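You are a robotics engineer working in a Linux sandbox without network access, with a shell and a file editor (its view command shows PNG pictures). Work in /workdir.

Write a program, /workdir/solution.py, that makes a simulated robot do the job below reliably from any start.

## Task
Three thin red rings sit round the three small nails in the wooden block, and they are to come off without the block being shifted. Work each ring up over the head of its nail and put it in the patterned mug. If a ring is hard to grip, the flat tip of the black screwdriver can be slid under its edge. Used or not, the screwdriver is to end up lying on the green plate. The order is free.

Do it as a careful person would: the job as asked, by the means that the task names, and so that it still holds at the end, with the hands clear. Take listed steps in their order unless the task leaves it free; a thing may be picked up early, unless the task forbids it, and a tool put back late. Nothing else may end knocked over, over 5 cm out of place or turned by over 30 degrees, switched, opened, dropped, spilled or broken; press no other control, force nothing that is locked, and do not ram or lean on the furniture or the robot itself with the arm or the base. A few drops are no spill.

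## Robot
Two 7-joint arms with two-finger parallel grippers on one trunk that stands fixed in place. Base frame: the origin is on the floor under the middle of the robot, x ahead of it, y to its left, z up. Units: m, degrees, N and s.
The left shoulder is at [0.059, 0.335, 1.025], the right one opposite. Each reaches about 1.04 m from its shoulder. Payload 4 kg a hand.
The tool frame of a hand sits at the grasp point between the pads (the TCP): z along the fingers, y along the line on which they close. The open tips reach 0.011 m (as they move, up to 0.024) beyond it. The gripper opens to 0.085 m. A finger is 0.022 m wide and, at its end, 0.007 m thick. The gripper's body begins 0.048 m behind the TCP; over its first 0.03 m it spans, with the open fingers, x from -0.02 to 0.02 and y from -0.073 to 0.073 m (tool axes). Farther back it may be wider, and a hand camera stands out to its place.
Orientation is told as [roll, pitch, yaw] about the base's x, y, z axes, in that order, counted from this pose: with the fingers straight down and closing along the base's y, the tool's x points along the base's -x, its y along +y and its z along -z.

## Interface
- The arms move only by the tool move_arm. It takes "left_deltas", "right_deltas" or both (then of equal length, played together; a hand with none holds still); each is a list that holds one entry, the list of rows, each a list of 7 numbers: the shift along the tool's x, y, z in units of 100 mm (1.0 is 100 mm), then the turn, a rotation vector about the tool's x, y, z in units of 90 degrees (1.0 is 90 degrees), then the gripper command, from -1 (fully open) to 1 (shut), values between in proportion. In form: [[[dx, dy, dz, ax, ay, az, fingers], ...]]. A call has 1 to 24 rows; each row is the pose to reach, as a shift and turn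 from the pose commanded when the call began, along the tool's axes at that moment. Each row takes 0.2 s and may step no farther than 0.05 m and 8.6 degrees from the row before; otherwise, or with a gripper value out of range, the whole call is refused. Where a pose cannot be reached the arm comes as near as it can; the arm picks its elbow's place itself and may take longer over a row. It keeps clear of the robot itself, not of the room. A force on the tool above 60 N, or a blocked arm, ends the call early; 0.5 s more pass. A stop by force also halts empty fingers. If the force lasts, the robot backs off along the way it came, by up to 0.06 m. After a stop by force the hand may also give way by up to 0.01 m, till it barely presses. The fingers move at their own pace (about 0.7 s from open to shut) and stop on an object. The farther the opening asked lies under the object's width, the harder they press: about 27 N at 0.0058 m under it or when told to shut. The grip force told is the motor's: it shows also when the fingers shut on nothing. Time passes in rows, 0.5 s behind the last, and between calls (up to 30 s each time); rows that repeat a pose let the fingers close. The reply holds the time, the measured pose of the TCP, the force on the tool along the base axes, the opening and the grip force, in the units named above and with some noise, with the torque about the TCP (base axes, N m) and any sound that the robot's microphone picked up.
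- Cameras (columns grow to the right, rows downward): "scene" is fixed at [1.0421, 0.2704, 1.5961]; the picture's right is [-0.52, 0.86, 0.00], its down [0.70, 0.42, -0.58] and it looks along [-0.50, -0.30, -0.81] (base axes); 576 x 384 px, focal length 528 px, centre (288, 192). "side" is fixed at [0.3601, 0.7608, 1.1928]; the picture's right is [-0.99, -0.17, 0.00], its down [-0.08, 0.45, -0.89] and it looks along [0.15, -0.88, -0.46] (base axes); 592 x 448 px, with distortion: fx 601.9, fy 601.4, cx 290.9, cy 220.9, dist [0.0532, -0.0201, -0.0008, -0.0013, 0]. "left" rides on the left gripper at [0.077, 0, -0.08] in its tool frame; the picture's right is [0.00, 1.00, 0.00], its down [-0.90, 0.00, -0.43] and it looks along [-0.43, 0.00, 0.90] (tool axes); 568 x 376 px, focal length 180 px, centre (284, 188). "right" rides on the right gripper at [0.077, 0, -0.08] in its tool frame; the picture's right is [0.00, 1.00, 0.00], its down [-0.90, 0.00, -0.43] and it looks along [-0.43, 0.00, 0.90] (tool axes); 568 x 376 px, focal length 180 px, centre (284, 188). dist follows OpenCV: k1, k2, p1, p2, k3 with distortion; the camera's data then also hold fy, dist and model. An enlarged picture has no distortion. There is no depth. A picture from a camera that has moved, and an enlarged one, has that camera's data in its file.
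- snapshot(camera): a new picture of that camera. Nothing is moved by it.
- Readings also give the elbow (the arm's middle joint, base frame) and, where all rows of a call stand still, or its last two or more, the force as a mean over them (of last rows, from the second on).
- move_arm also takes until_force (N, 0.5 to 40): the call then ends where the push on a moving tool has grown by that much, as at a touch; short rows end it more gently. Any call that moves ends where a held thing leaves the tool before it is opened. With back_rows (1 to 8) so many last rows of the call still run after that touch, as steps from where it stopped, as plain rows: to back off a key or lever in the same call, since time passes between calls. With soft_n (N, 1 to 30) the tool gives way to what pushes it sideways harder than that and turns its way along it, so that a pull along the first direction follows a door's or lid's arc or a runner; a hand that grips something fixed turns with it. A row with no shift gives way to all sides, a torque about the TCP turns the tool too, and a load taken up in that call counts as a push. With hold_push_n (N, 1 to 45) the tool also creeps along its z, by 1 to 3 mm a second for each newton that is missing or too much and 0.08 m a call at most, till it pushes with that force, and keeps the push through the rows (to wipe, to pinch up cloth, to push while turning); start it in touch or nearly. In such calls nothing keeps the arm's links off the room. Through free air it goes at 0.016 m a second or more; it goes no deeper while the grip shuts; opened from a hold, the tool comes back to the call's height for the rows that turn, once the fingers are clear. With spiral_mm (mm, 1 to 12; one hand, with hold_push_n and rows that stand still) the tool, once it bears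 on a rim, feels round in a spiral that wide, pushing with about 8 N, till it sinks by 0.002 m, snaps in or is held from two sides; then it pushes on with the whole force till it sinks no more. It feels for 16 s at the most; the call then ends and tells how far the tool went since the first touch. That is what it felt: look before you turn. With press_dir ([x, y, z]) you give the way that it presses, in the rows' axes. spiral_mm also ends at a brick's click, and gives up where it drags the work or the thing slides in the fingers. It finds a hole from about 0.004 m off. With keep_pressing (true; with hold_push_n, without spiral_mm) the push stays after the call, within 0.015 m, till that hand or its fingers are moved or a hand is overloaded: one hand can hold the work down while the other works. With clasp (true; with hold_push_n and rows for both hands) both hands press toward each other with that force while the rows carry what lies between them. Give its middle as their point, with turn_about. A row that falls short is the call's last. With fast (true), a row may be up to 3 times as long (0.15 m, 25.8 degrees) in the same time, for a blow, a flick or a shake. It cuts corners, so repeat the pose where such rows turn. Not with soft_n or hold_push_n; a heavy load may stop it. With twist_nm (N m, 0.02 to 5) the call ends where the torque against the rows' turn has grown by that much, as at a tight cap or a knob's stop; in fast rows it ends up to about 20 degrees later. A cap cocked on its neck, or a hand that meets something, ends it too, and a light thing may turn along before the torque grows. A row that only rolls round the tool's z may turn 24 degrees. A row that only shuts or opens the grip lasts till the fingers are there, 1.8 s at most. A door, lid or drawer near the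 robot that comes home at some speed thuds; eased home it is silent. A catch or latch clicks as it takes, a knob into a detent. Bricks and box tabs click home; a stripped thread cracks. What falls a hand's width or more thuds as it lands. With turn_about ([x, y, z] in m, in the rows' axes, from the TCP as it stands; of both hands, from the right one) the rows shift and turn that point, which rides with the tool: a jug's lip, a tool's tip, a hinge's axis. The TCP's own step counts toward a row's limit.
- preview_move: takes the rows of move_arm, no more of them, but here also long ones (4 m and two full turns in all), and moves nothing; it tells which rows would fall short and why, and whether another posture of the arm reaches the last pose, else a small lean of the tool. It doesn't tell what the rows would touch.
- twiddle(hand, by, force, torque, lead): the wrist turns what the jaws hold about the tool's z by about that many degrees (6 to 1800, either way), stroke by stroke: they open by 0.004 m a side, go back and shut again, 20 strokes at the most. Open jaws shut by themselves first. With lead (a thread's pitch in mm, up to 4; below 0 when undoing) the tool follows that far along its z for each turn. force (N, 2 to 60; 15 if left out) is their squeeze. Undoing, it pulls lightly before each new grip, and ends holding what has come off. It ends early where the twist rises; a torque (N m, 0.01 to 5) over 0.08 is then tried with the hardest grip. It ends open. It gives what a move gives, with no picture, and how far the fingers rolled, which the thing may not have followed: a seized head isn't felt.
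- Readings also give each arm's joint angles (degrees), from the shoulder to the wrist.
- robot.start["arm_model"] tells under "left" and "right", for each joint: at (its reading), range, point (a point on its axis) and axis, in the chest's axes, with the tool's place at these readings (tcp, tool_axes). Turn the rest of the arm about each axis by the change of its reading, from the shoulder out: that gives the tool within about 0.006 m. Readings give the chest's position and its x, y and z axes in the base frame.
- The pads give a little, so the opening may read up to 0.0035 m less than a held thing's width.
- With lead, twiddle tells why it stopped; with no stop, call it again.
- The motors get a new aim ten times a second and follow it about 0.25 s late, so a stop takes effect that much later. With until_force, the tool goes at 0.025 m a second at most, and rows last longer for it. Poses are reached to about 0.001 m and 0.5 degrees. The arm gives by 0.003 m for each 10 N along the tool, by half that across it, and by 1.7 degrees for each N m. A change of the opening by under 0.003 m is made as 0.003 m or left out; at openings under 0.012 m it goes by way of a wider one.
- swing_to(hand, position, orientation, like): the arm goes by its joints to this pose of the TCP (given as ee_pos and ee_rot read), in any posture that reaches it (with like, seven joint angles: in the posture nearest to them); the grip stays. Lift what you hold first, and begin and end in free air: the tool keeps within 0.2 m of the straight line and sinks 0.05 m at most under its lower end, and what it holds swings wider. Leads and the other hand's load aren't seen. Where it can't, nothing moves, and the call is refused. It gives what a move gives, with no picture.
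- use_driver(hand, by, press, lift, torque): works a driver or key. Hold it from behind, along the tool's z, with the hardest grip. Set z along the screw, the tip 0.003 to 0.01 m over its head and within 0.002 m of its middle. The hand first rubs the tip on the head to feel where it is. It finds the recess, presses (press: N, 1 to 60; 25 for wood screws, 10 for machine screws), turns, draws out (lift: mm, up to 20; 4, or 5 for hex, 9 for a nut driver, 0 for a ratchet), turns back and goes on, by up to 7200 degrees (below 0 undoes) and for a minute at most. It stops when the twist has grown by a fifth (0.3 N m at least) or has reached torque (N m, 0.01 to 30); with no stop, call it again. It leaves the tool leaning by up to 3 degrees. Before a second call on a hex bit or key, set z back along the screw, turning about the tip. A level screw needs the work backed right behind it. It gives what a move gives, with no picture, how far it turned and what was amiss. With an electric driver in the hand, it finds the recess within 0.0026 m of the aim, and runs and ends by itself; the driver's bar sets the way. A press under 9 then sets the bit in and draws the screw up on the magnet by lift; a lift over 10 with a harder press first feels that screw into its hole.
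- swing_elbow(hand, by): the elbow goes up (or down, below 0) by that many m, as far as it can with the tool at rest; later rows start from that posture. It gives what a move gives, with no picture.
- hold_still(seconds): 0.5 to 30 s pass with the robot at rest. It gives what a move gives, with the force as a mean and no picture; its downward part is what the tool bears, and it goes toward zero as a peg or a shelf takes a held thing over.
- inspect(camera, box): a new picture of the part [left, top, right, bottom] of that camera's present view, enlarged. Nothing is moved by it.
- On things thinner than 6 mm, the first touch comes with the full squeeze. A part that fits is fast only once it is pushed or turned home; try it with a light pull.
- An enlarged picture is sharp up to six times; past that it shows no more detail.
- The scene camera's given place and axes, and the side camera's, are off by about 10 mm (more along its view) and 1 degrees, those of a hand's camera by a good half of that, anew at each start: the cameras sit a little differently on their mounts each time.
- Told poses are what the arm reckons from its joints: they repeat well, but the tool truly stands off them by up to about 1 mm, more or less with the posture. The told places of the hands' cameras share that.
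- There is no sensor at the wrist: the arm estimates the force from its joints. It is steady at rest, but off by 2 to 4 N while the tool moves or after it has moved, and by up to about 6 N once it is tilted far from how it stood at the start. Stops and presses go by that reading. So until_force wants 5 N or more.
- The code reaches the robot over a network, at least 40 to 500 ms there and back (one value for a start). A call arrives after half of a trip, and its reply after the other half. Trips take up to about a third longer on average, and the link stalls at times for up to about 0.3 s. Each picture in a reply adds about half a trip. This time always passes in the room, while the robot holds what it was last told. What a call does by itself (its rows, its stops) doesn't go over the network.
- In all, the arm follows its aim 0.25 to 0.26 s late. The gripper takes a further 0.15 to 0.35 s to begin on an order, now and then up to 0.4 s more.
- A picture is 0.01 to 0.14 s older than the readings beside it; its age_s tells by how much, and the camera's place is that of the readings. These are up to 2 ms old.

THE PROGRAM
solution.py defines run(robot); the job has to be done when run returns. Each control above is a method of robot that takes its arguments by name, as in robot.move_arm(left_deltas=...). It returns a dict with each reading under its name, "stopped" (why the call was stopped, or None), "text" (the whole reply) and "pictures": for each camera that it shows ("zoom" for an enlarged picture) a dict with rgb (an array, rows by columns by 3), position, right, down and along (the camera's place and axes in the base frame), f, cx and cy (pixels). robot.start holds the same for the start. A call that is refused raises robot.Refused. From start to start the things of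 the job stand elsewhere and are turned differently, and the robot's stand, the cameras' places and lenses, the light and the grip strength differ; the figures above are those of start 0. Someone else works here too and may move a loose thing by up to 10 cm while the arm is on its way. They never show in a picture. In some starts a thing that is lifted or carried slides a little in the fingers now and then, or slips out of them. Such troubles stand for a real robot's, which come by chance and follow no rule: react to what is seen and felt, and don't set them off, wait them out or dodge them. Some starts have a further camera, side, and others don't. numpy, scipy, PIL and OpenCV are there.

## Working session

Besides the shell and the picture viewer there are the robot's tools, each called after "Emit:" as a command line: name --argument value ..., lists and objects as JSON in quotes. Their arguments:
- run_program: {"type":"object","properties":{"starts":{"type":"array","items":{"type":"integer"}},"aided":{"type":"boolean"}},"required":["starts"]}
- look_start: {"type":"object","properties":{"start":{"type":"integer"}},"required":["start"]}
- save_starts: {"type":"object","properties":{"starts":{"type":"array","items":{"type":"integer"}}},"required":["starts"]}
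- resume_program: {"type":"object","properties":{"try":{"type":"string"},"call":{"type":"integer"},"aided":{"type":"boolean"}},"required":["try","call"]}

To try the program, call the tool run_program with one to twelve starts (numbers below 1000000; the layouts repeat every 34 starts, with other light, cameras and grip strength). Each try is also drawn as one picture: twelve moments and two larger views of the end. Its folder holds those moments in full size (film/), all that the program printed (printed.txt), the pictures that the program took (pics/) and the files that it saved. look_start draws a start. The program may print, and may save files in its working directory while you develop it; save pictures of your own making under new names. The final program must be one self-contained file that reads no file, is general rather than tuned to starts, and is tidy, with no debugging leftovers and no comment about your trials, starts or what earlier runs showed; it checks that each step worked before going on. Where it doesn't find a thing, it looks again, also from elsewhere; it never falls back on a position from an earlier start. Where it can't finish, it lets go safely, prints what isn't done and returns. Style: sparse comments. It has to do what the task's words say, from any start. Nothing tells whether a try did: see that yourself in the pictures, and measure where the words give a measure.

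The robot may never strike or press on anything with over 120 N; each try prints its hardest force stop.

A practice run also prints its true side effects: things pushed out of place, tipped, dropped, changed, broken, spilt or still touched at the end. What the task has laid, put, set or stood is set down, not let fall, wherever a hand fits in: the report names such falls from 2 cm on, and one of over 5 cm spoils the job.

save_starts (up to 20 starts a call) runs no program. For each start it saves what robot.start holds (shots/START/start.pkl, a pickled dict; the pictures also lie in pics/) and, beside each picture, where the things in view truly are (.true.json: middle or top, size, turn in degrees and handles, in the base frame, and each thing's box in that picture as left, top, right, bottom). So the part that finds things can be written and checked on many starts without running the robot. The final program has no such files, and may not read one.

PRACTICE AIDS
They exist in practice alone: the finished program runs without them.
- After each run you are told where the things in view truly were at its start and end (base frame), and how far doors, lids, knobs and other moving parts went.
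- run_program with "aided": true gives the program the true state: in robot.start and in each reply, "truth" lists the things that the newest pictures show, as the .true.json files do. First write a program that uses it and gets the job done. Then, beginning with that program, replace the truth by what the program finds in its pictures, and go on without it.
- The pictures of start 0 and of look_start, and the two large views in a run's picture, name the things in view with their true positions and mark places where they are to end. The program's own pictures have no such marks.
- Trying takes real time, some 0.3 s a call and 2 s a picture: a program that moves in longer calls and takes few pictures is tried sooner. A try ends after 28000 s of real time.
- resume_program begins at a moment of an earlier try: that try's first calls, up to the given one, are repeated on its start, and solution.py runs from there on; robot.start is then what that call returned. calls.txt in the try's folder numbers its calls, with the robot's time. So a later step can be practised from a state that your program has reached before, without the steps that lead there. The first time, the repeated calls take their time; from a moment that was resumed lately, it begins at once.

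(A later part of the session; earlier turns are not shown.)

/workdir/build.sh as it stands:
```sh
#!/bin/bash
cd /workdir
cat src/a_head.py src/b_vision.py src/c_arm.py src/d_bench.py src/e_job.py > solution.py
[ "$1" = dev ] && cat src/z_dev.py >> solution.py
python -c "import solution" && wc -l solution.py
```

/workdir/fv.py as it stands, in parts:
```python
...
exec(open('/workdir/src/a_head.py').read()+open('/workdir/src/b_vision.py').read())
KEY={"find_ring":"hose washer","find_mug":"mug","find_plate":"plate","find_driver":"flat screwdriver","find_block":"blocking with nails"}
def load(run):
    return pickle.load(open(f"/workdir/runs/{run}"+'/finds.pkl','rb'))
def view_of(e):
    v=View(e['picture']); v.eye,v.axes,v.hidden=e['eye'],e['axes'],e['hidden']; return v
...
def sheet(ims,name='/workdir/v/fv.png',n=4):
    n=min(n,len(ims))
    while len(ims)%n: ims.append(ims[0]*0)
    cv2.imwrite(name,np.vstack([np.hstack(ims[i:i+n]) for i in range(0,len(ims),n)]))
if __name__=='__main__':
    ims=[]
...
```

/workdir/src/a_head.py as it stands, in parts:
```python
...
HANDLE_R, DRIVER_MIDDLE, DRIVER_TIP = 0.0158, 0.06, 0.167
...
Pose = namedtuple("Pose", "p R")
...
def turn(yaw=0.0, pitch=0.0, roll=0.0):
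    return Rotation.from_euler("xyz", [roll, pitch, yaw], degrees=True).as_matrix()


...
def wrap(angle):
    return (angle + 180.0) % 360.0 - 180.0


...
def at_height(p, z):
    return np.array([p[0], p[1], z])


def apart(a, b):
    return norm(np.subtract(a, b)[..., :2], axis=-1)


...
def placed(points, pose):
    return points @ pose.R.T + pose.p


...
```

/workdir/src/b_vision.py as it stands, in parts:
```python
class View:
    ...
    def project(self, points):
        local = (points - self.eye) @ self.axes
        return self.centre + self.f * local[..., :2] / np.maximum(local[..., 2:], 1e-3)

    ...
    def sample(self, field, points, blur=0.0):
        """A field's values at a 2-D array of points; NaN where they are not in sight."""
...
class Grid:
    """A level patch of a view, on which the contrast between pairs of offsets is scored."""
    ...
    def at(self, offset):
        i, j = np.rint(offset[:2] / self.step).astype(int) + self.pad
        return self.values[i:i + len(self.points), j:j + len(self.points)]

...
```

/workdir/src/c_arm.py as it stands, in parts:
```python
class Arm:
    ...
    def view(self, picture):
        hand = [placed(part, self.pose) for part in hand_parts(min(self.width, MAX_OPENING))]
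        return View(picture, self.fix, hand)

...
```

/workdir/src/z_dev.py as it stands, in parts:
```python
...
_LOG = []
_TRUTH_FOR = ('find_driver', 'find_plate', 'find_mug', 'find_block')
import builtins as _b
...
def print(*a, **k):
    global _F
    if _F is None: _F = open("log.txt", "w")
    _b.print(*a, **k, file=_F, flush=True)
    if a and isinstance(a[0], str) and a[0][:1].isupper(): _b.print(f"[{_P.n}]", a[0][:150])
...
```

Emit:
run_program --starts '[46,36,39,40,41,42,43,44,45,47]' --aided true

```text
start 46: the program ran to its end; ended at 111 s after 88 calls; force stops 0; side effects: none; picture: runs/013_start46/film.png
truly, at the start (base frame, m): hose washer middle [0.516, 0.134, 0.749], turned -135.0 degrees; mug middle [0.64, 0.202, 0.698], turned 99.0 degrees; hose washer middle [0.573, 0.078, 0.749], turned -135.0 degrees; hose washer middle [0.629, 0.021, 0.749], turned -90.0 degrees; flat screwdriver middle [0.501, 0.033, 0.673], turned 134.0 degrees; plate middle [0.799, -0.106, 0.669], turned -135.0 degrees; first nail middle [0.516, 0.134, 0.761], slid to 0.0 (shut 0.0, open 0.022); second nail middle [0.573, 0.078, 0.761], slid to 0.0 (shut 0.0, open 0.022); third nail middle [0.629, 0.021, 0.761], slid to 0.0 (shut 0.0, open 0.022); blocking with nails middle [0.573, 0.078, 0.702], turned -135.0 degrees; kettle lid middle [0.834, 0.416, 0.873], turned to -0.0 degrees (shut 0.0, open 82.0); kettle switch middle [0.724, 0.41, 0.696], turned to 0.0 degrees (shut 0.0, open 14.0); kettle middle [0.822, 0.391, 0.772], turned -115.0 degrees; plywood board middle [0.799, 0.163, 0.649], turned -135.0 degrees; kettle base middle [0.835, 0.419, 0.669], turned -115.0 degrees
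truly, at the end (base frame, m): hose washer middle [0.516, 0.134, 0.749], turned -135.0 degrees; mug middle [0.64, 0.202, 0.698], turned 99.0 degrees; hose washer middle [0.642, 0.188, 0.666], turned -137.0 degrees; hose washer middle [0.629, 0.021, 0.749], turned -90.0 degrees; flat screwdriver middle [0.806, -0.096, 0.687], turned 60.0 degrees; plate middle [0.799, -0.106, 0.669], turned -135.0 degrees; first nail middle [0.516, 0.134, 0.761], slid to -0.0 (shut 0.0, open 0.022); second nail middle [0.573, 0.078, 0.761], slid to 0.0 (shut 0.0, open 0.022)
truly, parts that move: first nail slides from 0 (shut) to 22 (open) mm: 0 at the start, 0 to 0 on the way, -0 at the end; second nail slides from 0 (shut) to 22 (open) mm: 0 at the start, 0 to 0 on the way, 0 at the end; third nail slides from 0 (shut) to 22 (open) mm: 0 at the start, 0 to 0 on the way, 0 at the end; kettle lid turns from 0 (shut) to 82 (open) degrees: -0 at the start, -0 to -0 on the way, -0 at the end; kettle switch turns from 0 (shut) to 14 (open) degrees: 0 at the start, 0 to 0 on the way, 0 at the end

start 36: the program ran to its end; ended at 109 s after 85 calls; force stops 0; side effects: none; picture: runs/013_start36/film.png
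truly, at the start (base frame, m): hose washer middle [0.516, 0.134, 0.749], turned -135.0 degrees; mug middle [0.68, 0.139, 0.698], turned 129.0 degrees; hose washer middle [0.573, 0.078, 0.749], turned -135.0 degrees; hose washer middle [0.629, 0.021, 0.749], turned -90.0 degrees; flat screwdriver middle [0.457, 0.014, 0.673], turned -29.0 degrees; plate middle [0.805, -0.151, 0.669], turned -129.0 degrees; first nail middle [0.516, 0.134, 0.761], slid to 0.0 (shut 0.0, open 0.022); second nail middle [0.573, 0.078, 0.761], slid to 0.0 (shut 0.0, open 0.022); third nail middle [0.629, 0.021, 0.761], slid to 0.0 (shut 0.0, open 0.022); blocking with nails middle [0.573, 0.078, 0.702], turned -135.0 degrees; kettle lid middle [0.834, 0.416, 0.873], turned to -0.0 degrees (shut 0.0, open 82.0); kettle switch middle [0.724, 0.41, 0.696], turned to 0.0 degrees (shut 0.0, open 14.0); kettle middle [0.822, 0.391, 0.772], turned -115.0 degrees; plywood board middle [0.799, 0.163, 0.649], turned -135.0 degrees; kettle base middle [0.835, 0.42, 0.669], turned -115.0 degrees
truly, at the end (base frame, m): hose washer middle [0.516, 0.134, 0.749], turned -135.0 degrees; mug middle [0.68, 0.139, 0.698], turned 129.0 degrees; hose washer middle [0.573, 0.078, 0.749], turned -135.0 degrees; hose washer middle [0.69, 0.127, 0.666], turned -107.0 degrees; flat screwdriver middle [0.815, -0.159, 0.687], turned -31.0 degrees; plate middle [0.806, -0.151, 0.669], turned -130.0 degrees; first nail middle [0.516, 0.134, 0.761], slid to -0.0 (shut 0.0, open 0.022); second nail middle [0.573, 0.078, 0.761], slid to -0.0 (shut 0.0, open 0.022)
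truly, parts that move: first nail slides from 0 (shut) to 22 (open) mm: 0 at the start, 0 to 0 on the way, -0 at the end; second nail slides from 0 (shut) to 22 (open) mm: 0 at the start, 0 to 0 on the way, -0 at the end; third nail slides from 0 (shut) to 22 (open) mm: 0 at the start, 0 to 0 on the way, 0 at the end; kettle lid turns from 0 (shut) to 82 (open) degrees: -0 at the start, -0 to -0 on the way, -0 at the end; kettle switch turns from 0 (shut) to 14 (open) degrees: 0 at the start, 0 to 0 on the way, 0 at the end

start 39: the program ran to its end; ended at 127 s after 86 calls; force stops 0; side effects: none; picture: runs/013_start39/film.png
truly, at the start (base frame, m): hose washer middle [0.481, 0.099, 0.749], turned -135.0 degrees; mug middle [0.607, 0.186, 0.698], turned 42.0 degrees; hose washer middle [0.537, 0.043, 0.749], turned -135.0 degrees; hose washer middle [0.594, -0.014, 0.749], turned -90.0 degrees; flat screwdriver middle [0.506, -0.137, 0.673], turned 134.0 degrees; plate middle [0.764, -0.141, 0.669], turned -135.0 degrees; third nail middle [0.594, -0.014, 0.761], slid to 0.0 (shut 0.0, open 0.022); first nail middle [0.481, 0.099, 0.761], slid to 0.0 (shut 0.0, open 0.022); second nail middle [0.537, 0.043, 0.761], slid to 0.0 (shut 0.0, open 0.022); blocking with nails middle [0.537, 0.043, 0.702], turned -135.0 degrees; kettle lid middle [0.799, 0.381, 0.873], turned to -0.0 degrees (shut 0.0, open 82.0); kettle switch middle [0.689, 0.375, 0.696], turned to 0.0 degrees (shut 0.0, open 14.0); kettle middle [0.786, 0.356, 0.772], turned -115.0 degrees
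truly, at the end (base frame, m): hose washer middle [0.607, 0.187, 0.666], turned -150.0 degrees; mug middle [0.607, 0.186, 0.698], turned 42.0 degrees; hose washer middle [0.537, 0.043, 0.749], turned -135.0 degrees; hose washer middle [0.594, -0.014, 0.749], turned -90.0 degrees; flat screwdriver middle [0.774, -0.133, 0.687], turned 44.0 degrees; plate middle [0.764, -0.14, 0.669], turned -135.0 degrees; first nail middle [0.481, 0.099, 0.761], slid to -0.0 (shut 0.0, open 0.022); second nail middle [0.537, 0.043, 0.761], slid to 0.0 (shut 0.0, open 0.022); kettle lid middle [0.799, 0.381, 0.873], turned to -0.0 degrees (shut 0.0, open 82.0)
truly, parts that move: third nail slides from 0 (shut) to 22 (open) mm: 0 at the start, 0 to 0 on the way, 0 at the end; first nail slides from 0 (shut) to 22 (open) mm: 0 at the start, 0 to 0 on the way, -0 at the end; second nail slides from 0 (shut) to 22 (open) mm: 0 at the start, 0 to 0 on the way, 0 at the end; kettle lid turns from 0 (shut) to 82 (open) degrees: -0 at the start, -0 to -0 on the way, -0 at the end; kettle switch turns from 0 (shut) to 14 (open) degrees: 0 at the start, 0 to 0 on the way, 0 at the end; microwave time dial turns from 0 (shut) to 330 (open) degrees: -0 at the start, -0 to -0 on the way, -0 at the end

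start 40: the program ran to its end; ended at 132 s after 85 calls; force stops 0; side effects: none; picture: runs/013_start40/film.png
truly, at the start (base frame, m): hose washer middle [0.516, 0.134, 0.749], turned -135.0 degrees; mug middle [0.538, 0.323, 0.698], turned 5.0 degrees; hose washer middle [0.573, 0.078, 0.749], turned -135.0 degrees; hose washer middle [0.629, 0.021, 0.749], turned -90.0 degrees; flat screwdriver middle [0.465, 0.018, 0.673], turned -60.0 degrees; plate middle [0.783, -0.182, 0.669], turned -40.0 degrees; first nail middle [0.516, 0.134, 0.761], slid to 0.0 (shut 0.0, open 0.022); third nail middle [0.629, 0.021, 0.761], slid to 0.0 (shut 0.0, open 0.022); second nail middle [0.573, 0.078, 0.761], slid to 0.0 (shut 0.0, open 0.022); blocking with nails middle [0.573, 0.078, 0.702], turned -135.0 degrees; kettle lid middle [0.834, 0.416, 0.873], turned to -0.0 degrees (shut 0.0, open 82.0); kettle switch middle [0.724, 0.41, 0.696], turned to 0.0 degrees (shut 0.0, open 14.0); kettle middle [0.822, 0.391, 0.772], turned -115.0 degrees; microwave time dial middle [0.315, 0.494, 0.597], turned to -0.0 degrees (shut 0.0, open 330.0)
truly, at the end (base frame, m): hose washer middle [0.521, 0.323, 0.666], turned -155.0 degrees; mug middle [0.538, 0.323, 0.698], turned 5.0 degrees; hose washer middle [0.573, 0.078, 0.749], turned -135.0 degrees; hose washer middle [0.629, 0.022, 0.749], turned -90.0 degrees; flat screwdriver middle [0.795, -0.185, 0.687], turned -1.0 degrees; plate middle [0.783, -0.182, 0.669], turned -40.0 degrees; first nail middle [0.516, 0.134, 0.761], slid to -0.0 (shut 0.0, open 0.022); second nail middle [0.573, 0.078, 0.761], slid to -0.0 (shut 0.0, open 0.022)
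truly, parts that move: first nail slides from 0 (shut) to 22 (open) mm: 0 at the start, 0 to 0 on the way, -0 at the end; third nail slides from 0 (shut) to 22 (open) mm: 0 at the start, 0 to 0 on the way, -0 at the end; second nail slides from 0 (shut) to 22 (open) mm: 0 at the start, 0 to 0 on the way, -0 at the end; kettle lid turns from 0 (shut) to 82 (open) degrees: -0 at the start, -0 to -0 on the way, -0 at the end; kettle switch turns from 0 (shut) to 14 (open) degrees: 0 at the start, 0 to 0 on the way, 0 at the end; microwave time dial turns from 0 (shut) to 330 (open) degrees: -0 at the start, -0 to -0 on the way, -0 at the end; microwave start button slides from 0 (shut) to 2 (open) mm: -0 at the start, -0 to -0 on the way, -0 at the end

start 41: the program ran to its end; ended at 137 s after 85 calls; force stops 0; side effects: none; picture: runs/013_start41/film.png
truly, at the start (base frame, m): hose washer middle [0.481, 0.099, 0.749], turned -135.0 degrees; mug middle [0.603, 0.203, 0.698], turned 93.0 degrees; hose washer middle [0.537, 0.042, 0.749], turned -135.0 degrees; hose washer middle [0.594, -0.014, 0.749], turned -90.0 degrees; flat screwdriver middle [0.462, -0.055, 0.673], turned 120.0 degrees; plate middle [0.735, -0.22, 0.669], turned -51.0 degrees; first nail middle [0.481, 0.099, 0.761], slid to 0.0 (shut 0.0, open 0.022); second nail middle [0.537, 0.042, 0.761], slid to 0.0 (shut 0.0, open 0.022); blocking with nails middle [0.537, 0.042, 0.702], turned -135.0 degrees; third nail middle [0.594, -0.014, 0.761], slid to 0.0 (shut 0.0, open 0.022); kettle lid middle [0.799, 0.381, 0.873], turned to -0.0 degrees (shut 0.0, open 82.0); kettle switch middle [0.689, 0.375, 0.696], turned to 0.0 degrees (shut 0.0, open 14.0); kettle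 middle [0.786, 0.355, 0.772], turned -115.0 degrees; plywood board middle [0.764, 0.127, 0.649], turned -135.0 degrees
truly, at the end (base frame, m): hose washer middle [0.616, 0.194, 0.666], turned -167.0 degrees; mug middle [0.603, 0.203, 0.698], turned 93.0 degrees; hose washer middle [0.537, 0.042, 0.749], turned -135.0 degrees; hose washer middle [0.594, -0.014, 0.749], turned -90.0 degrees; flat screwdriver middle [0.731, -0.209, 0.687], turned 119.0 degrees; plate middle [0.735, -0.22, 0.669], turned -51.0 degrees; first nail middle [0.481, 0.099, 0.761], slid to -0.0 (shut 0.0, open 0.022); second nail middle [0.537, 0.042, 0.761], slid to -0.0 (shut 0.0, open 0.022); kettle lid middle [0.799, 0.381, 0.873], turned to -0.0 degrees (shut 0.0, open 82.0)
truly, parts that move: first nail slides from 0 (shut) to 22 (open) mm: 0 at the start, 0 to 0 on the way, -0 at the end; second nail slides from 0 (shut) to 22 (open) mm: 0 at the start, 0 to 0 on the way, -0 at the end; third nail slides from 0 (shut) to 22 (open) mm: 0 at the start, 0 to 0 on the way, -0 at the end; kettle lid turns from 0 (shut) to 82 (open) degrees: -0 at the start, -0 to -0 on the way, -0 at the end; kettle switch turns from 0 (shut) to 14 (open) degrees: 0 at the start, 0 to 0 on the way, 0 at the end; microwave time dial turns from 0 (shut) to 330 (open) degrees: -0 at the start, -0 to -0 on the way, -0 at the end

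start 42: the program ran to its end; ended at 104 s after 85 calls; force stops 0; side effects: none; picture: runs/013_start42/film.png
truly, at the start (base frame, m): hose washer middle [0.445, 0.134, 0.749], turned -135.0 degrees; mug middle [0.517, 0.217, 0.698], turned -29.0 degrees; hose washer middle [0.502, 0.078, 0.749], turned -135.0 degrees; hose washer middle [0.559, 0.021, 0.749], turned -90.0 degrees; flat screwdriver middle [0.474, -0.049, 0.673], turned -45.0 degrees; plate middle [0.769, -0.137, 0.669], turned 132.0 degrees; third nail middle [0.559, 0.021, 0.761], slid to 0.0 (shut 0.0, open 0.022); second nail middle [0.502, 0.078, 0.761], slid to 0.0 (shut 0.0, open 0.022); first nail middle [0.445, 0.134, 0.761], slid to 0.0 (shut 0.0, open 0.022); blocking with nails middle [0.502, 0.078, 0.702], turned -135.0 degrees; kettle lid middle [0.763, 0.416, 0.873], turned to -0.0 degrees (shut 0.0, open 82.0); kettle switch middle [0.653, 0.41, 0.696], turned to 0.0 degrees (shut 0.0, open 14.0); kettle middle [0.751, 0.391, 0.772], turned -115.0 degrees
truly, at the end (base frame, m): hose washer middle [0.503, 0.223, 0.666], turned -121.0 degrees; mug middle [0.515, 0.217, 0.698], turned -29.0 degrees; hose washer middle [0.502, 0.078, 0.749], turned -135.0 degrees; hose washer middle [0.559, 0.021, 0.749], turned -90.0 degrees; flat screwdriver middle [0.779, -0.146, 0.687], turned -31.0 degrees; plate middle [0.771, -0.137, 0.669], turned 132.0 degrees; first nail middle [0.445, 0.134, 0.761], slid to 0.0 (shut 0.0, open 0.022); second nail middle [0.502, 0.078, 0.761], slid to -0.0 (shut 0.0, open 0.022); kettle lid middle [0.763, 0.416, 0.873], turned to -0.0 degrees (shut 0.0, open 82.0); blocking with nails middle [0.502, 0.078, 0.702],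 turned -135.0 degrees; kettle switch middle [0.653, 0.41, 0.696], turned to 0.0 degrees (shut 0.0, open 14.0)
truly, parts that move: third nail slides from 0 (shut) to 22 (open) mm: 0 at the start, 0 to 0 on the way, -0 at the end; second nail slides from 0 (shut) to 22 (open) mm: 0 at the start, 0 to 0 on the way, -0 at the end; first nail slides from 0 (shut) to 22 (open) mm: 0 at the start, 0 to 0 on the way, 0 at the end; kettle lid turns from 0 (shut) to 82 (open) degrees: -0 at the start, -0 to -0 on the way, -0 at the end; kettle switch turns from 0 (shut) to 14 (open) degrees: 0 at the start, 0 to 0 on the way, 0 at the end; microwave time dial turns from 0 (shut) to 330 (open) degrees: -0 at the start, -0 to -0 on the way, -0 at the end

start 43: the program ran to its end; ended at 110 s after 86 calls; force stops 0; side effects: none; picture: runs/013_start43/film.png
truly, at the start (base frame, m): hose washer middle [0.445, 0.134, 0.749], turned -135.0 degrees; mug middle [0.52, 0.228, 0.698], turned 15.0 degrees; hose washer middle [0.502, 0.078, 0.749], turned -135.0 degrees; hose washer middle [0.559, 0.021, 0.749], turned -90.0 degrees; flat screwdriver middle [0.354, 0.018, 0.673], turned 141.0 degrees; plate middle [0.736, -0.134, 0.669], turned -138.0 degrees; first nail middle [0.445, 0.134, 0.761], slid to 0.0 (shut 0.0, open 0.022); second nail middle [0.502, 0.078, 0.761], slid to 0.0 (shut 0.0, open 0.022); kettle lid middle [0.763, 0.416, 0.873], turned to -0.0 degrees (shut 0.0, open 82.0); third nail middle [0.559, 0.021, 0.761], slid to 0.0 (shut 0.0, open 0.022); blocking with nails middle [0.502, 0.078, 0.702], turned -135.0 degrees; kettle switch middle [0.653, 0.41, 0.696], turned to 0.0 degrees (shut 0.0, open 14.0); kettle middle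 [0.751, 0.391, 0.772], turned -115.0 degrees
truly, at the end (base frame, m): hose washer middle [0.503, 0.225, 0.666], turned -123.0 degrees; mug middle [0.52, 0.228, 0.698], turned 15.0 degrees; hose washer middle [0.501, 0.078, 0.749], turned -135.0 degrees; hose washer middle [0.558, 0.021, 0.749], turned -90.0 degrees; flat screwdriver middle [0.741, -0.122, 0.687], turned 74.0 degrees; plate middle [0.736, -0.133, 0.669], turned -138.0 degrees; first nail middle [0.445, 0.134, 0.761], slid to -0.0 (shut 0.0, open 0.022); second nail middle [0.502, 0.078, 0.761], slid to -0.0 (shut 0.0, open 0.022); kettle lid middle [0.763, 0.416, 0.873], turned to -0.0 degrees (shut 0.0, open 82.0); blocking with nails middle [0.502, 0.078, 0.702], turned -135.0 degrees; kettle switch middle [0.653, 0.41, 0.696], turned to 0.0 degrees (shut 0.0, open 14.0)
truly, parts that move: first nail slides from 0 (shut) to 22 (open) mm: 0 at the start, 0 to 0 on the way, -0 at the end; second nail slides from 0 (shut) to 22 (open) mm: 0 at the start, 0 to 0 on the way, -0 at the end; kettle lid turns from 0 (shut) to 82 (open) degrees: -0 at the start, -0 to -0 on the way, -0 at the end; third nail slides from 0 (shut) to 22 (open) mm: 0 at the start, 0 to 0 on the way, -0 at the end; kettle switch turns from 0 (shut) to 14 (open) degrees: 0 at the start, 0 to 0 on the way, 0 at the end; microwave time dial turns from 0 (shut) to 330 (open) degrees: -0 at the start, -0 to -0 on the way, -0 at the end

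start 44: the program ran to its end; ended at 111 s after 85 calls; force stops 0; side effects: none; picture: runs/013_start44/film.png
truly, at the start (base frame, m): hose washer middle [0.481, 0.099, 0.749], turned -135.0 degrees; mug middle [0.507, 0.262, 0.698], turned -177.0 degrees; hose washer middle [0.537, 0.043, 0.749], turned -135.0 degrees; hose washer middle [0.594, -0.014, 0.749], turned -90.0 degrees; flat screwdriver middle [0.484, -0.098, 0.673], turned 139.0 degrees; plate middle [0.718, -0.263, 0.669], turned 45.0 degrees; first nail middle [0.481, 0.099, 0.761], slid to 0.0 (shut 0.0, open 0.022); second nail middle [0.537, 0.043, 0.761], slid to 0.0 (shut 0.0, open 0.022); third nail middle [0.594, -0.014, 0.761], slid to 0.0 (shut 0.0, open 0.022); blocking with nails middle [0.537, 0.043, 0.702], turned -135.0 degrees; kettle lid middle [0.799, 0.381, 0.873], turned to -0.0 degrees (shut 0.0, open 82.0); kettle switch middle [0.689, 0.375, 0.696], turned to 0.0 degrees (shut 0.0, open 14.0); kettle middle [0.786, 0.356, 0.772], turned -115.0 degrees; plywood board middle [0.764, 0.127, 0.649], turned -135.0 degrees
truly, at the end (base frame, m): hose washer middle [0.521, 0.262, 0.666], turned -167.0 degrees; mug middle [0.507, 0.262, 0.698], turned -177.0 degrees; hose washer middle [0.537, 0.043, 0.749], turned -135.0 degrees; hose washer middle [0.594, -0.014, 0.749], turned -90.0 degrees; flat screwdriver middle [0.718, -0.275, 0.687], turned -91.0 degrees; plate middle [0.719, -0.263, 0.669], turned 44.0 degrees; first nail middle [0.481, 0.099, 0.761], slid to -0.0 (shut 0.0, open 0.022); second nail middle [0.537, 0.043, 0.761], slid to -0.0 (shut 0.0, open 0.022); kettle lid middle [0.799, 0.381, 0.873], turned to -0.0 degrees (shut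 0.0, open 82.0)
truly, parts that move: first nail slides from 0 (shut) to 22 (open) mm: 0 at the start, 0 to 0 on the way, -0 at the end; second nail slides from 0 (shut) to 22 (open) mm: 0 at the start, 0 to 0 on the way, -0 at the end; third nail slides from 0 (shut) to 22 (open) mm: 0 at the start, 0 to 0 on the way, -0 at the end; kettle lid turns from 0 (shut) to 82 (open) degrees: -0 at the start, -0 to -0 on the way, -0 at the end; kettle switch turns from 0 (shut) to 14 (open) degrees: 0 at the start, 0 to 0 on the way, 0 at the end; microwave time dial turns from 0 (shut) to 330 (open) degrees: -0 at the start, -0 to -0 on the way, -0 at the end

start 45: the program ran to its end; ended at 120 s after 85 calls; force stops 0; side effects: none; picture: runs/013_start45/film.png
truly, at the start (base frame, m): hose washer middle [0.516, 0.134, 0.749], turned -135.0 degrees; mug middle [0.634, 0.208, 0.698], turned 138.0 degrees; hose washer middle [0.573, 0.078, 0.749], turned -135.0 degrees; hose washer middle [0.629, 0.021, 0.749], turned -90.0 degrees; flat screwdriver middle [0.546, -0.09, 0.673], turned -34.0 degrees; plate middle [0.83, -0.162, 0.669], turned 135.0 degrees; first nail middle [0.516, 0.134, 0.761], slid to 0.0 (shut 0.0, open 0.022); second nail middle [0.573, 0.078, 0.761], slid to 0.0 (shut 0.0, open 0.022); blocking with nails middle [0.573, 0.078, 0.702], turned -135.0 degrees; third nail middle [0.629, 0.021, 0.761], slid to 0.0 (shut 0.0, open 0.022); kettle lid middle [0.834, 0.416, 0.873], turned to -0.0 degrees (shut 0.0, open 82.0); kettle switch middle [0.724, 0.41, 0.696], turned to 0.0 degrees (shut 0.0, open 14.0)
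truly, at the end (base frame, m): hose washer middle [0.516, 0.134, 0.749], turned -135.0 degrees; mug middle [0.634, 0.208, 0.698], turned 138.0 degrees; hose washer middle [0.647, 0.197, 0.666], turned -147.0 degrees; hose washer middle [0.629, 0.021, 0.749], turned -90.0 degrees; flat screwdriver middle [0.838, -0.171, 0.687], turned -46.0 degrees; plate middle [0.831, -0.163, 0.669], turned 135.0 degrees; first nail middle [0.516, 0.134, 0.761], slid to 0.0 (shut 0.0, open 0.022); second nail middle [0.573, 0.078, 0.761], slid to 0.0 (shut 0.0, open 0.022)
truly, parts that move: first nail slides from 0 (shut) to 22 (open) mm: 0 at the start, 0 to 0 on the way, 0 at the end; second nail slides from 0 (shut) to 22 (open) mm: 0 at the start, 0 to 0 on the way, 0 at the end; third nail slides from 0 (shut) to 22 (open) mm: 0 at the start, 0 to 0 on the way, -0 at the end; kettle lid turns from 0 (shut) to 82 (open) degrees: -0 at the start, -0 to -0 on the way, -0 at the end; kettle switch turns from 0 (shut) to 14 (open) degrees: 0 at the start, 0 to 0 on the way, 0 at the end

start 47: the program ran to its end; ended at 123 s after 85 calls; force stops 0; side effects: none; picture: runs/013_start47/film.png
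truly, at the start (base frame, m): hose washer middle [0.481, 0.099, 0.749], turned -135.0 degrees; mug middle [0.715, 0.083, 0.698], turned 69.0 degrees; hose washer middle [0.537, 0.043, 0.749], turned -135.0 degrees; hose washer middle [0.594, -0.014, 0.749], turned -90.0 degrees; flat screwdriver middle [0.434, -0.037, 0.673], turned -50.0 degrees; plate middle [0.776, -0.187, 0.669], turned 129.0 degrees; first nail middle [0.481, 0.099, 0.761], slid to 0.0 (shut 0.0, open 0.022); second nail middle [0.537, 0.043, 0.761], slid to 0.0 (shut 0.0, open 0.022); third nail middle [0.594, -0.014, 0.761], slid to 0.0 (shut 0.0, open 0.022); blocking with nails middle [0.537, 0.043, 0.702], turned -135.0 degrees; kettle lid middle [0.799, 0.381, 0.873], turned to -0.0 degrees (shut 0.0, open 82.0); kettle switch middle [0.689, 0.375, 0.696], turned to 0.0 degrees (shut 0.0, open 14.0); kettle middle [0.786, 0.356, 0.772], turned -115.0 degrees; plywood board middle [0.764, 0.127, 0.649], turned -135.0 degrees
truly, at the end (base frame, m): hose washer middle [0.481, 0.099, 0.749], turned -135.0 degrees; mug middle [0.715, 0.083, 0.698], turned 69.0 degrees; hose washer middle [0.537, 0.043, 0.749], turned -135.0 degrees; hose washer middle [0.709, 0.068, 0.666], turned -105.0 degrees; flat screwdriver middle [0.784, -0.197, 0.687], turned -45.0 degrees; plate middle [0.778, -0.186, 0.669], turned 128.0 degrees; first nail middle [0.481, 0.099, 0.761], slid to 0.0 (shut 0.0, open 0.022); second nail middle [0.537, 0.043, 0.761], slid to -0.0 (shut 0.0, open 0.022); kettle lid middle [0.798, 0.381, 0.873], turned to -0.0 degrees (shut 0.0, open 82.0)
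truly, parts that move: first nail slides from 0 (shut) to 22 (open) mm: 0 at the start, 0 to 0 on the way, 0 at the end; second nail slides from 0 (shut) to 22 (open) mm: 0 at the start, 0 to 0 on the way, -0 at the end; third nail slides from 0 (shut) to 22 (open) mm: 0 at the start, 0 to 0 on the way, -0 at the end; kettle lid turns from 0 (shut) to 82 (open) degrees: -0 at the start, -0 to -0 on the way, -0 at the end; kettle switch turns from 0 (shut) to 14 (open) degrees: 0 at the start, 0 to 0 on the way, 0 at the end
```

```bash
cd /workdir && sed -n 28,34p runs/012_start46/calls.txt | cut -c1-120; cat > solution.py <<'E'
def run(robot):
    r = robot.snapshot(camera="scene")
    print([ (t["centre"], t["yaw"]) for t in r["truth"] if "screw" in t["name"]])
    r = robot.snapshot(camera="right")
E
```

```text
28 25.3 s move_arm
29 30.5 s move_arm
30 32.1 s move_arm
31 33.7 s move_arm
32 35.5 s move_arm
33 36.7 s move_arm
34 38.9 s move_arm
```

Emit:
resume_program --try "012_start46" --call 31 --aided true

```text
start 46: the program ran to its end; ended at 34 s after 2 calls; force stops 0; side effects: none; picture: runs/014_start46/film.png
truly, at the start (base frame, m): hose washer middle [0.516, 0.134, 0.749], turned -135.0 degrees; mug middle [0.64, 0.202, 0.698], turned 99.0 degrees; hose washer middle [0.573, 0.078, 0.749], turned -135.0 degrees; hose washer middle [0.629, 0.021, 0.749], turned -90.0 degrees; flat screwdriver middle [0.501, 0.033, 0.673], turned 134.0 degrees; plate middle [0.799, -0.106, 0.669], turned -135.0 degrees; first nail middle [0.516, 0.134, 0.761], slid to 0.0 (shut 0.0, open 0.022); second nail middle [0.573, 0.078, 0.761], slid to 0.0 (shut 0.0, open 0.022); third nail middle [0.629, 0.021, 0.761], slid to 0.0 (shut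 0.0, open 0.022); blocking with nails middle [0.573, 0.078, 0.702], turned -135.0 degrees; kettle lid middle [0.834, 0.416, 0.873], turned to -0.0 degrees (shut 0.0, open 82.0); kettle switch middle [0.724, 0.41, 0.696], turned to 0.0 degrees (shut 0.0, open 14.0); kettle middle [0.822, 0.391, 0.772], turned -115.0 degrees; plywood board middle [0.799, 0.163, 0.649], turned -135.0 degrees; kettle base middle [0.835, 0.419, 0.669], turned -115.0 degrees
truly, at the end (base frame, m): hose washer middle [0.516, 0.134, 0.749], turned -135.0 degrees; mug middle [0.64, 0.202, 0.698], turned 99.0 degrees; hose washer middle [0.573, 0.078, 0.749], turned -135.0 degrees; hose washer middle [0.629, 0.021, 0.749], turned -90.0 degrees; flat screwdriver middle [0.451, 0.056, 0.673], turned 139.0 degrees; plate middle [0.799, -0.106, 0.669], turned -135.0 degrees; blocking with nails middle [0.573, 0.078, 0.702], turned -135.0 degrees; third nail middle [0.629, 0.021, 0.761], slid to 0.0 (shut 0.0, open 0.022); second nail middle [0.573, 0.078, 0.761], slid to 0.0 (shut 0.0, open 0.022); first nail middle [0.516, 0.134, 0.761], slid to 0.0 (shut 0.0, open 0.022); plywood board middle [0.799, 0.163, 0.649], turned -135.0 degrees
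truly, parts that move: first nail slides from 0 (shut) to 22 (open) mm: 0 at the start, 0 to 0 on the way, 0 at the end; second nail slides from 0 (shut) to 22 (open) mm: 0 at the start, 0 to 0 on the way, 0 at the end; third nail slides from 0 (shut) to 22 (open) mm: 0 at the start, 0 to 0 on the way, 0 at the end; kettle lid turns from 0 (shut) to 82 (open) degrees: -0 at the start, -0 to -0 on the way, -0 at the end; kettle switch turns from 0 (shut) to 14 (open) degrees: 0 at the start, 0 to 0 on the way, 0 at the end
[([0.451, 0.056, 0.673], 139.0)]
```

Emit:
resume_program --try "012_start46" --call 28 --aided true

```text
start 46: the program ran to its end; ended at 26 s after 2 calls; force stops 0; side effects: none; picture: runs/015_start46/film.png
truly, at the start (base frame, m): hose washer middle [0.516, 0.134, 0.749], turned -135.0 degrees; mug middle [0.64, 0.202, 0.698], turned 99.0 degrees; hose washer middle [0.573, 0.078, 0.749], turned -135.0 degrees; hose washer middle [0.629, 0.021, 0.749], turned -90.0 degrees; flat screwdriver middle [0.501, 0.033, 0.673], turned 134.0 degrees; plate middle [0.799, -0.106, 0.669], turned -135.0 degrees; first nail middle [0.516, 0.134, 0.761], slid to 0.0 (shut 0.0, open 0.022); second nail middle [0.573, 0.078, 0.761], slid to 0.0 (shut 0.0, open 0.022); third nail middle [0.629, 0.021, 0.761], slid to 0.0 (shut 0.0, open 0.022); blocking with nails middle [0.573, 0.078, 0.702], turned -135.0 degrees; kettle lid middle [0.834, 0.416, 0.873], turned to -0.0 degrees (shut 0.0, open 82.0); kettle switch middle [0.724, 0.41, 0.696], turned to 0.0 degrees (shut 0.0, open 14.0); kettle middle [0.822, 0.391, 0.772], turned -115.0 degrees; plywood board middle [0.799, 0.163, 0.649], turned -135.0 degrees; kettle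 base middle [0.835, 0.419, 0.669], turned -115.0 degrees
truly, at the end (base frame, m): hose washer middle [0.516, 0.134, 0.749], turned -135.0 degrees; mug middle [0.64, 0.202, 0.698], turned 99.0 degrees; hose washer middle [0.573, 0.078, 0.749], turned -135.0 degrees; hose washer middle [0.629, 0.021, 0.749], turned -90.0 degrees; flat screwdriver middle [0.501, 0.033, 0.673], turned 134.0 degrees; plate middle [0.799, -0.106, 0.669], turned -135.0 degrees; third nail middle [0.629, 0.021, 0.761], slid to 0.0 (shut 0.0, open 0.022); second nail middle [0.573, 0.078, 0.761], slid to 0.0 (shut 0.0, open 0.022); blocking with nails middle [0.573, 0.078, 0.702], turned -135.0 degrees; first nail middle [0.516, 0.134, 0.761], slid to 0.0 (shut 0.0, open 0.022); plywood board middle [0.799, 0.163, 0.649], turned -135.0 degrees
truly, parts that move: first nail slides from 0 (shut) to 22 (open) mm: 0 at the start, 0 to 0 on the way, 0 at the end; second nail slides from 0 (shut) to 22 (open) mm: 0 at the start, 0 to 0 on the way, 0 at the end; third nail slides from 0 (shut) to 22 (open) mm: 0 at the start, 0 to 0 on the way, 0 at the end; kettle lid turns from 0 (shut) to 82 (open) degrees: -0 at the start, -0 to -0 on the way, -0 at the end; kettle switch turns from 0 (shut) to 14 (open) degrees: 0 at the start, 0 to 0 on the way, 0 at the end
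[([0.501, 0.033, 0.673], 134.0)]
```

```bash
cd /workdir && ./build.sh dev && cat > ds.py <<'E'
from fv import *
def entries(prefixes):
    for pre in prefixes:
        for d in sorted(glob.glob(f'/workdir/runs/{pre}*')):
            try: L=pickle.load(open(d+'/finds.pkl','rb'))
            except Exception: continue
            seen=set(); last={}
            for e in L:
                for t in e['truth'] or []: last[t['name']]=t
                if e['n'] in seen: continue
                seen.add(e['n']); e['lab']=d.split('/')[-1].replace('start',''); e['last']=dict(last)
                yield e
def driver_truth(e):
    t=e['last'].get('flat screwdriver')
    if t is None: return None
    return np.array(t['centre'])-0.06*turn(t['yaw'])[:,0],t['yaw']
E
cat > t10.py <<'E'
from ds import *
ims=[]; acc=[]
for e in entries(['012','013']):
    if e['name']!='find_driver' or e['search']!=0.02: continue
    v=view_of(e); p,yaw=driver_truth(e)
    if apart(p,e['near'])>0.03: continue
    x,y=np.meshgrid(np.arange(-70,185)*.001,np.arange(-35,36)*.001)
    pts=placed(np.stack([x,y,0*x],-1),Pose(p,turn(yaw)))
    im=cv2.remap(np.ascontiguousarray(e['picture']['rgb'][:,:,::-1]),v.project(pts).astype(np.float32),None,cv2.INTER_LINEAR)
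    im=np.clip(255*(im/255.)**0.7,0,255).astype(np.uint8)
    s=(p-v.eye)@turn(yaw); 
    cv2.putText(im,f"{e['lab'][4:]}/{e['n']} {s[0]/-s[2]:.2f} {s[1]/-s[2]:.2f}",(120,10),0,0.35,(0,255,255),1)
    for q in (-47,61): im[:6,70+q]=(0,255,0); im[-6:,70+q]=(0,255,0)
    ims.append(im)
    f=[v.sample(a,pts) for a in (v.light,v.green,v.grey)]
    inn=[np.nanmedian(a[27:44,40:90]) for a in f]; o1=[np.nanmedian(a[12:16,40:90]) for a in f]; o2=[np.nanmedian(a[55:59,40:90]) for a in f]
    acc.append(np.r_[inn,np.subtract(o1,inn),np.subtract(o2,inn),p[2]>0.68])
acc=np.array(acc); np.set_printoptions(suppress=True,linewidth=150,precision=2)
for k in (0,1): print(np.nanpercentile(acc[acc[:,-1]==k][:,:9],[0,10,50,90,100],axis=0))
sheet(ims,n=6); print(len(acc))
E
python t10.py
```

```text
1149 solution.py
[[ 3.43 -0.14 -0.3  -0.39 -0.05 -0.16 -0.3  -0.05 -0.18]
 [ 3.6  -0.11 -0.27 -0.15 -0.04 -0.14 -0.18 -0.04 -0.15]
 [ 3.86 -0.06 -0.18  0.19 -0.01 -0.08  0.29 -0.01 -0.08]
 [ 4.25 -0.03 -0.14  0.53  0.01 -0.02  0.66  0.01 -0.02]
 [ 4.33 -0.02 -0.08  0.8   0.03  0.06  0.74  0.03  0.01]]
[[ 3.48 -0.12 -0.28 -0.08  0.2   0.17  0.25  0.21  0.19]
 [ 3.56 -0.1  -0.25 -0.02  0.21  0.18  0.32  0.23  0.2 ]
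 [ 3.89 -0.06 -0.2   0.26  0.23  0.2   0.63  0.24  0.22]
 [ 4.02 -0.03 -0.13  0.61  0.24  0.23  0.72  0.24  0.24]
 [ 4.09 -0.02 -0.1   0.64  0.24  0.24  0.79  0.24  0.25]]
51
```

View /workdir/v/fv.png

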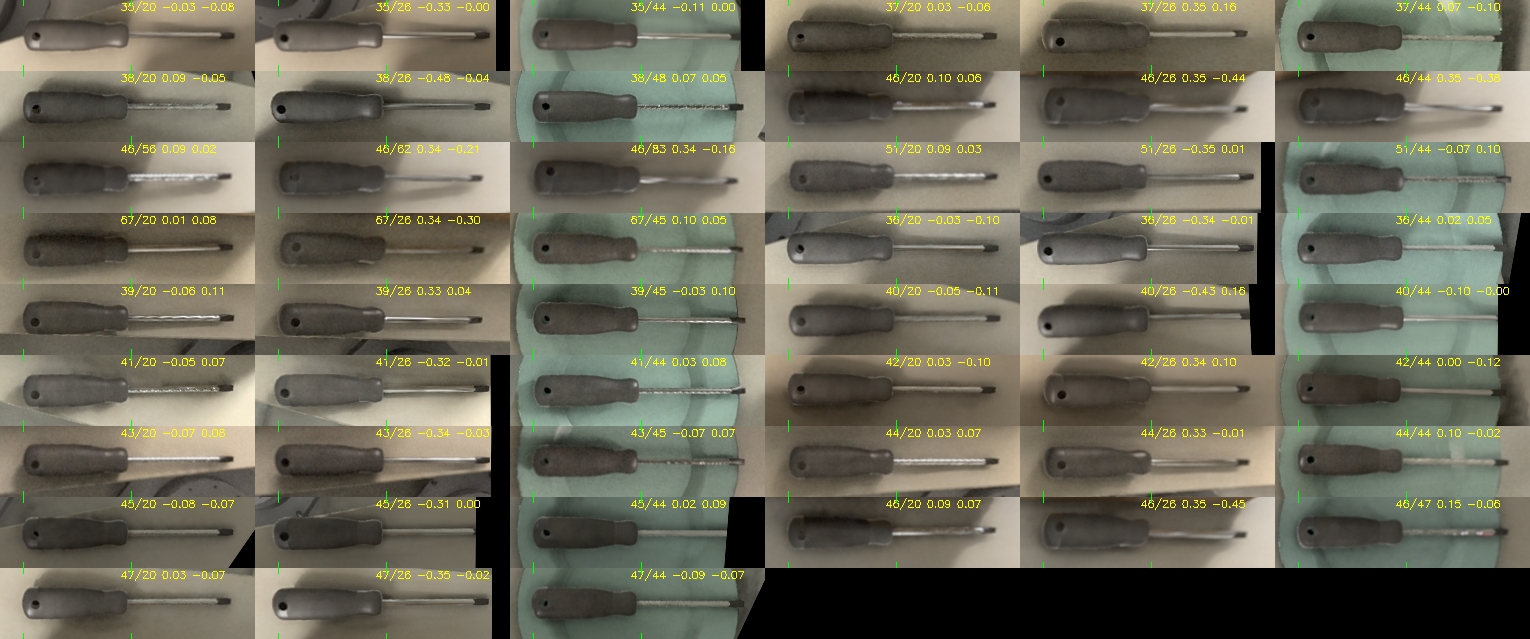

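```bash
cd /workdir && cat > nd.py <<'E'
from ds import *
P=dict(full=0.035,smooth=0.8,chroma=2.0,neg=0.5,wmin=0.5)
HP=([-0.047, -0.040, -0.01, 0.02, 0.037, 0.050, 0.058],[0.009, 0.0145, HANDLE_R, 0.0145, 0.0112, 0.012, 0.008])
def edge_grid(view, near, search, step):
    power, square = P['full'] ** 2, 0j
    for field in (view.light, P['chroma'] * view.green, P['chroma'] * view.grey):
        grid = Grid(view, field, near, search, DRIVER_TIP + 0.025, step)
        gx, gy = np.gradient(grid.values)
        slope = np.nan_to_num(gx + 1j * gy)
        power, square = power + np.abs(slope) ** 2, square + slope ** 2
    from scipy.ndimage import gaussian_filter
    grid.values = (gaussian_filter(square, P['smooth']) / gaussian_filter(power, P['smooth'])).astype(np.complex64)
    return grid
def parts(grid, yaw, slant):
    R = turn(yaw); sx, sy, _ = np.abs(slant @ R); wide = np.hypot(1, sy)
    values = (grid.values * np.exp(-2j * np.radians(yaw))).real.astype(np.float32)
    g = Grid.__new__(Grid); g.__dict__.update(grid.__dict__); g.values = values
    def mean(x, y):
        pts = np.column_stack(np.broadcast_arrays(x, y, 0)) @ R.T
        return sum(g.at(q) for q in pts) / len(pts)
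    hx, sxs = np.linspace(-0.036, 0.05, 9), np.linspace(0.068, 0.158, 8)
    out = [-mean(hx, s * wide * np.interp(hx, *HP)) for s in (-1, 1)]
    out += [-mean(sxs, s * wide * 0.0028) for s in (-1, 1)]
    out += [mean(-0.047 - 0.009 * sx, np.array([-0.006, 0, 0.006])), mean(0.058 + 0.006 * sx, np.array([-0.007, 0.007]))]
    out += [-(mean(sxs[1::2], -0.013) + mean(sxs[1::2], 0.013)) / 2, -mean(np.array([0.176,0.184]), 0.0), -mean(hx[3:7],0.0)]
    return out
def combine(o):
    handle, shaft, ends = (o[0] + o[1]) / 2, (o[2] + o[3]) / 2, (o[4] + o[5]) / 2
    shaft = shaft - P['neg'] * np.maximum(o[6], 0)
    handle = handle - P['neg'] * np.maximum(o[8], 0)
    return (1 - P['wmin']) * (handle + shaft + ends) / 3 + P['wmin'] * np.minimum(np.minimum(handle, shaft), ends+0.1)
def search_driver(view, near, search, step, yaws):
    grid = edge_grid(view, near, search, step); slant = (near - view.eye) / (view.eye - near)[2]
    best = None
    for yaw in yaws:
        o = parts(grid, yaw, slant); sc = combine(o); p, s = grid.best(sc)
        if best is None or s > best[0]:
            i = np.unravel_index(sc.argmax(), sc.shape); best = (s, p, yaw, [a[i] for a in o])
    return best
def find(view, near, search):
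    s, p, yaw, o = search_driver(view, near, search, 0.002, range(0, 360, 3))
    return search_driver(view, p, 0.006, 0.001, np.arange(-4, 4.1, 0.5) + yaw)
def job(a):
    e, near, search, kind = a
    s, p, yaw, o = find(view_of(e), near, search); t, ty = driver_truth(e)
    return e['lab'], e['n'], kind, s, (p - t) @ turn(ty) * 1000, wrap(yaw - ty), o, p, yaw
if __name__ == '__main__':
    for a in sys.argv[1:]:
        if '=' in a: k, v = a.split('='); P[k] = float(v)
    rng = np.random.default_rng(0); jobs = []
    for e in entries([a for a in sys.argv[1:] if '=' not in a]):
        tr = driver_truth(e)
        if tr is None: continue
        t = tr[0]
        if e['name'] == 'find_driver' and e['search'] == 0.02 and apart(t, e['near']) < 0.02:
            jobs.append((e, e['near'] + np.r_[rng.uniform(-.02, .02, 2), 0], 0.05, 'pos'))
        elif e['name'] in ('find_block', 'find_plate') and e['search'] == 0.02 and apart(t, e['near']) > 0.12:
            away = at_height(e['near'] - t, 0); away /= norm(away)
            jobs.append((e, at_height(e['near'] + away * 0.07, 0.674), 0.1, 'neg'))
    from multiprocessing import Pool
    import time; t0 = time.time()
    with Pool(2) as pool: res = pool.map(job, jobs)
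    np.set_printoptions(suppress=True, linewidth=170, precision=2)
    pos = [r for r in res if r[2] == 'pos']; neg = [r for r in res if r[2] == 'neg']
    good = [r for r in pos if norm(r[4][:2]) < 8 and abs(r[5]) < 5]
    print(len(pos), 'pos', len(good), 'good;', len(neg), 'neg', round(time.time() - t0), 's')
    print('good scores', np.percentile([r[3] for r in good], [0, 5, 25, 50, 100]), 'neg', np.percentile([r[3] for r in neg], [50, 75, 95, 100]))
    print('err along/across/yaw', np.percentile([[r[4][0], r[4][1], r[5]] for r in good], [0, 10, 50, 90, 100], axis=0).T.round(1).tolist())
    for r in [r for r in pos if not any(r is g for g in good)] + sorted(good, key=lambda r: r[3])[:4] + sorted(neg, key=lambda r: -r[3])[:4]:
        print(r[0], r[1], r[2], round(float(r[3]), 2), r[4][:2].round(0), round(r[5]), np.array(r[6]))
E
python nd.py 012 013
```

```text
51 pos 50 good; 58 neg 33 s
good scores [0.44 0.5  0.6  0.72 0.9 ] neg [0.26 0.29 0.39 0.4 ]
err along/across/yaw [[-4.2, -3.6, -1.5, 0.6, 5.9], [-2.9, -1.1, 0.6, 1.6, 3.3], [-2.5, -1.5, 0.0, 1.0, 3.5]]
013_39 26 pos 0.4 [8. 3.] 174 [ 0.72  0.45  0.36  0.34  0.63  0.14 -0.06 -0.   -0.04]
012_37 26 pos 0.44 [-4.  2.] -2 [0.54 0.53 0.9  0.8  0.34 0.23 0.32 0.19 0.03]
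013_42 26 pos 0.46 [ 6. -1.] 0 [ 0.68  0.63  0.82  0.82  0.84 -0.29  0.21  0.02 -0.01]
012_67 26 pos 0.5 [-0.  1.] 1 [ 0.66  0.62  0.47  0.71  0.43  0.46  0.21 -0.11  0.02]
013_42 20 pos 0.5 [-1. -1.] -2 [0.77 0.72 0.76 0.82 0.57 0.11 0.3  0.04 0.03]
012_46 291 neg 0.4 [ 225. -163.] -2 [-0.01  0.78  0.92  0.53 -0.15  0.96  0.54  0.61 -0.01]
013_45 25 neg 0.39 [ 96. 243.] 159 [ 0.63  0.25  0.41  0.36  0.91 -0.03  0.01  0.68  0.1 ]
012_46 226 neg 0.39 [ 225. -164.] -2 [-0.01  0.69  0.96  0.63 -0.1   0.95  0.53  0.55 -0.01]
012_35 146 neg 0.39 [-274.  262.] -52 [ 0.69  0.15  0.62  0.19  0.87 -0.25  0.01  0.46  0.01]
```

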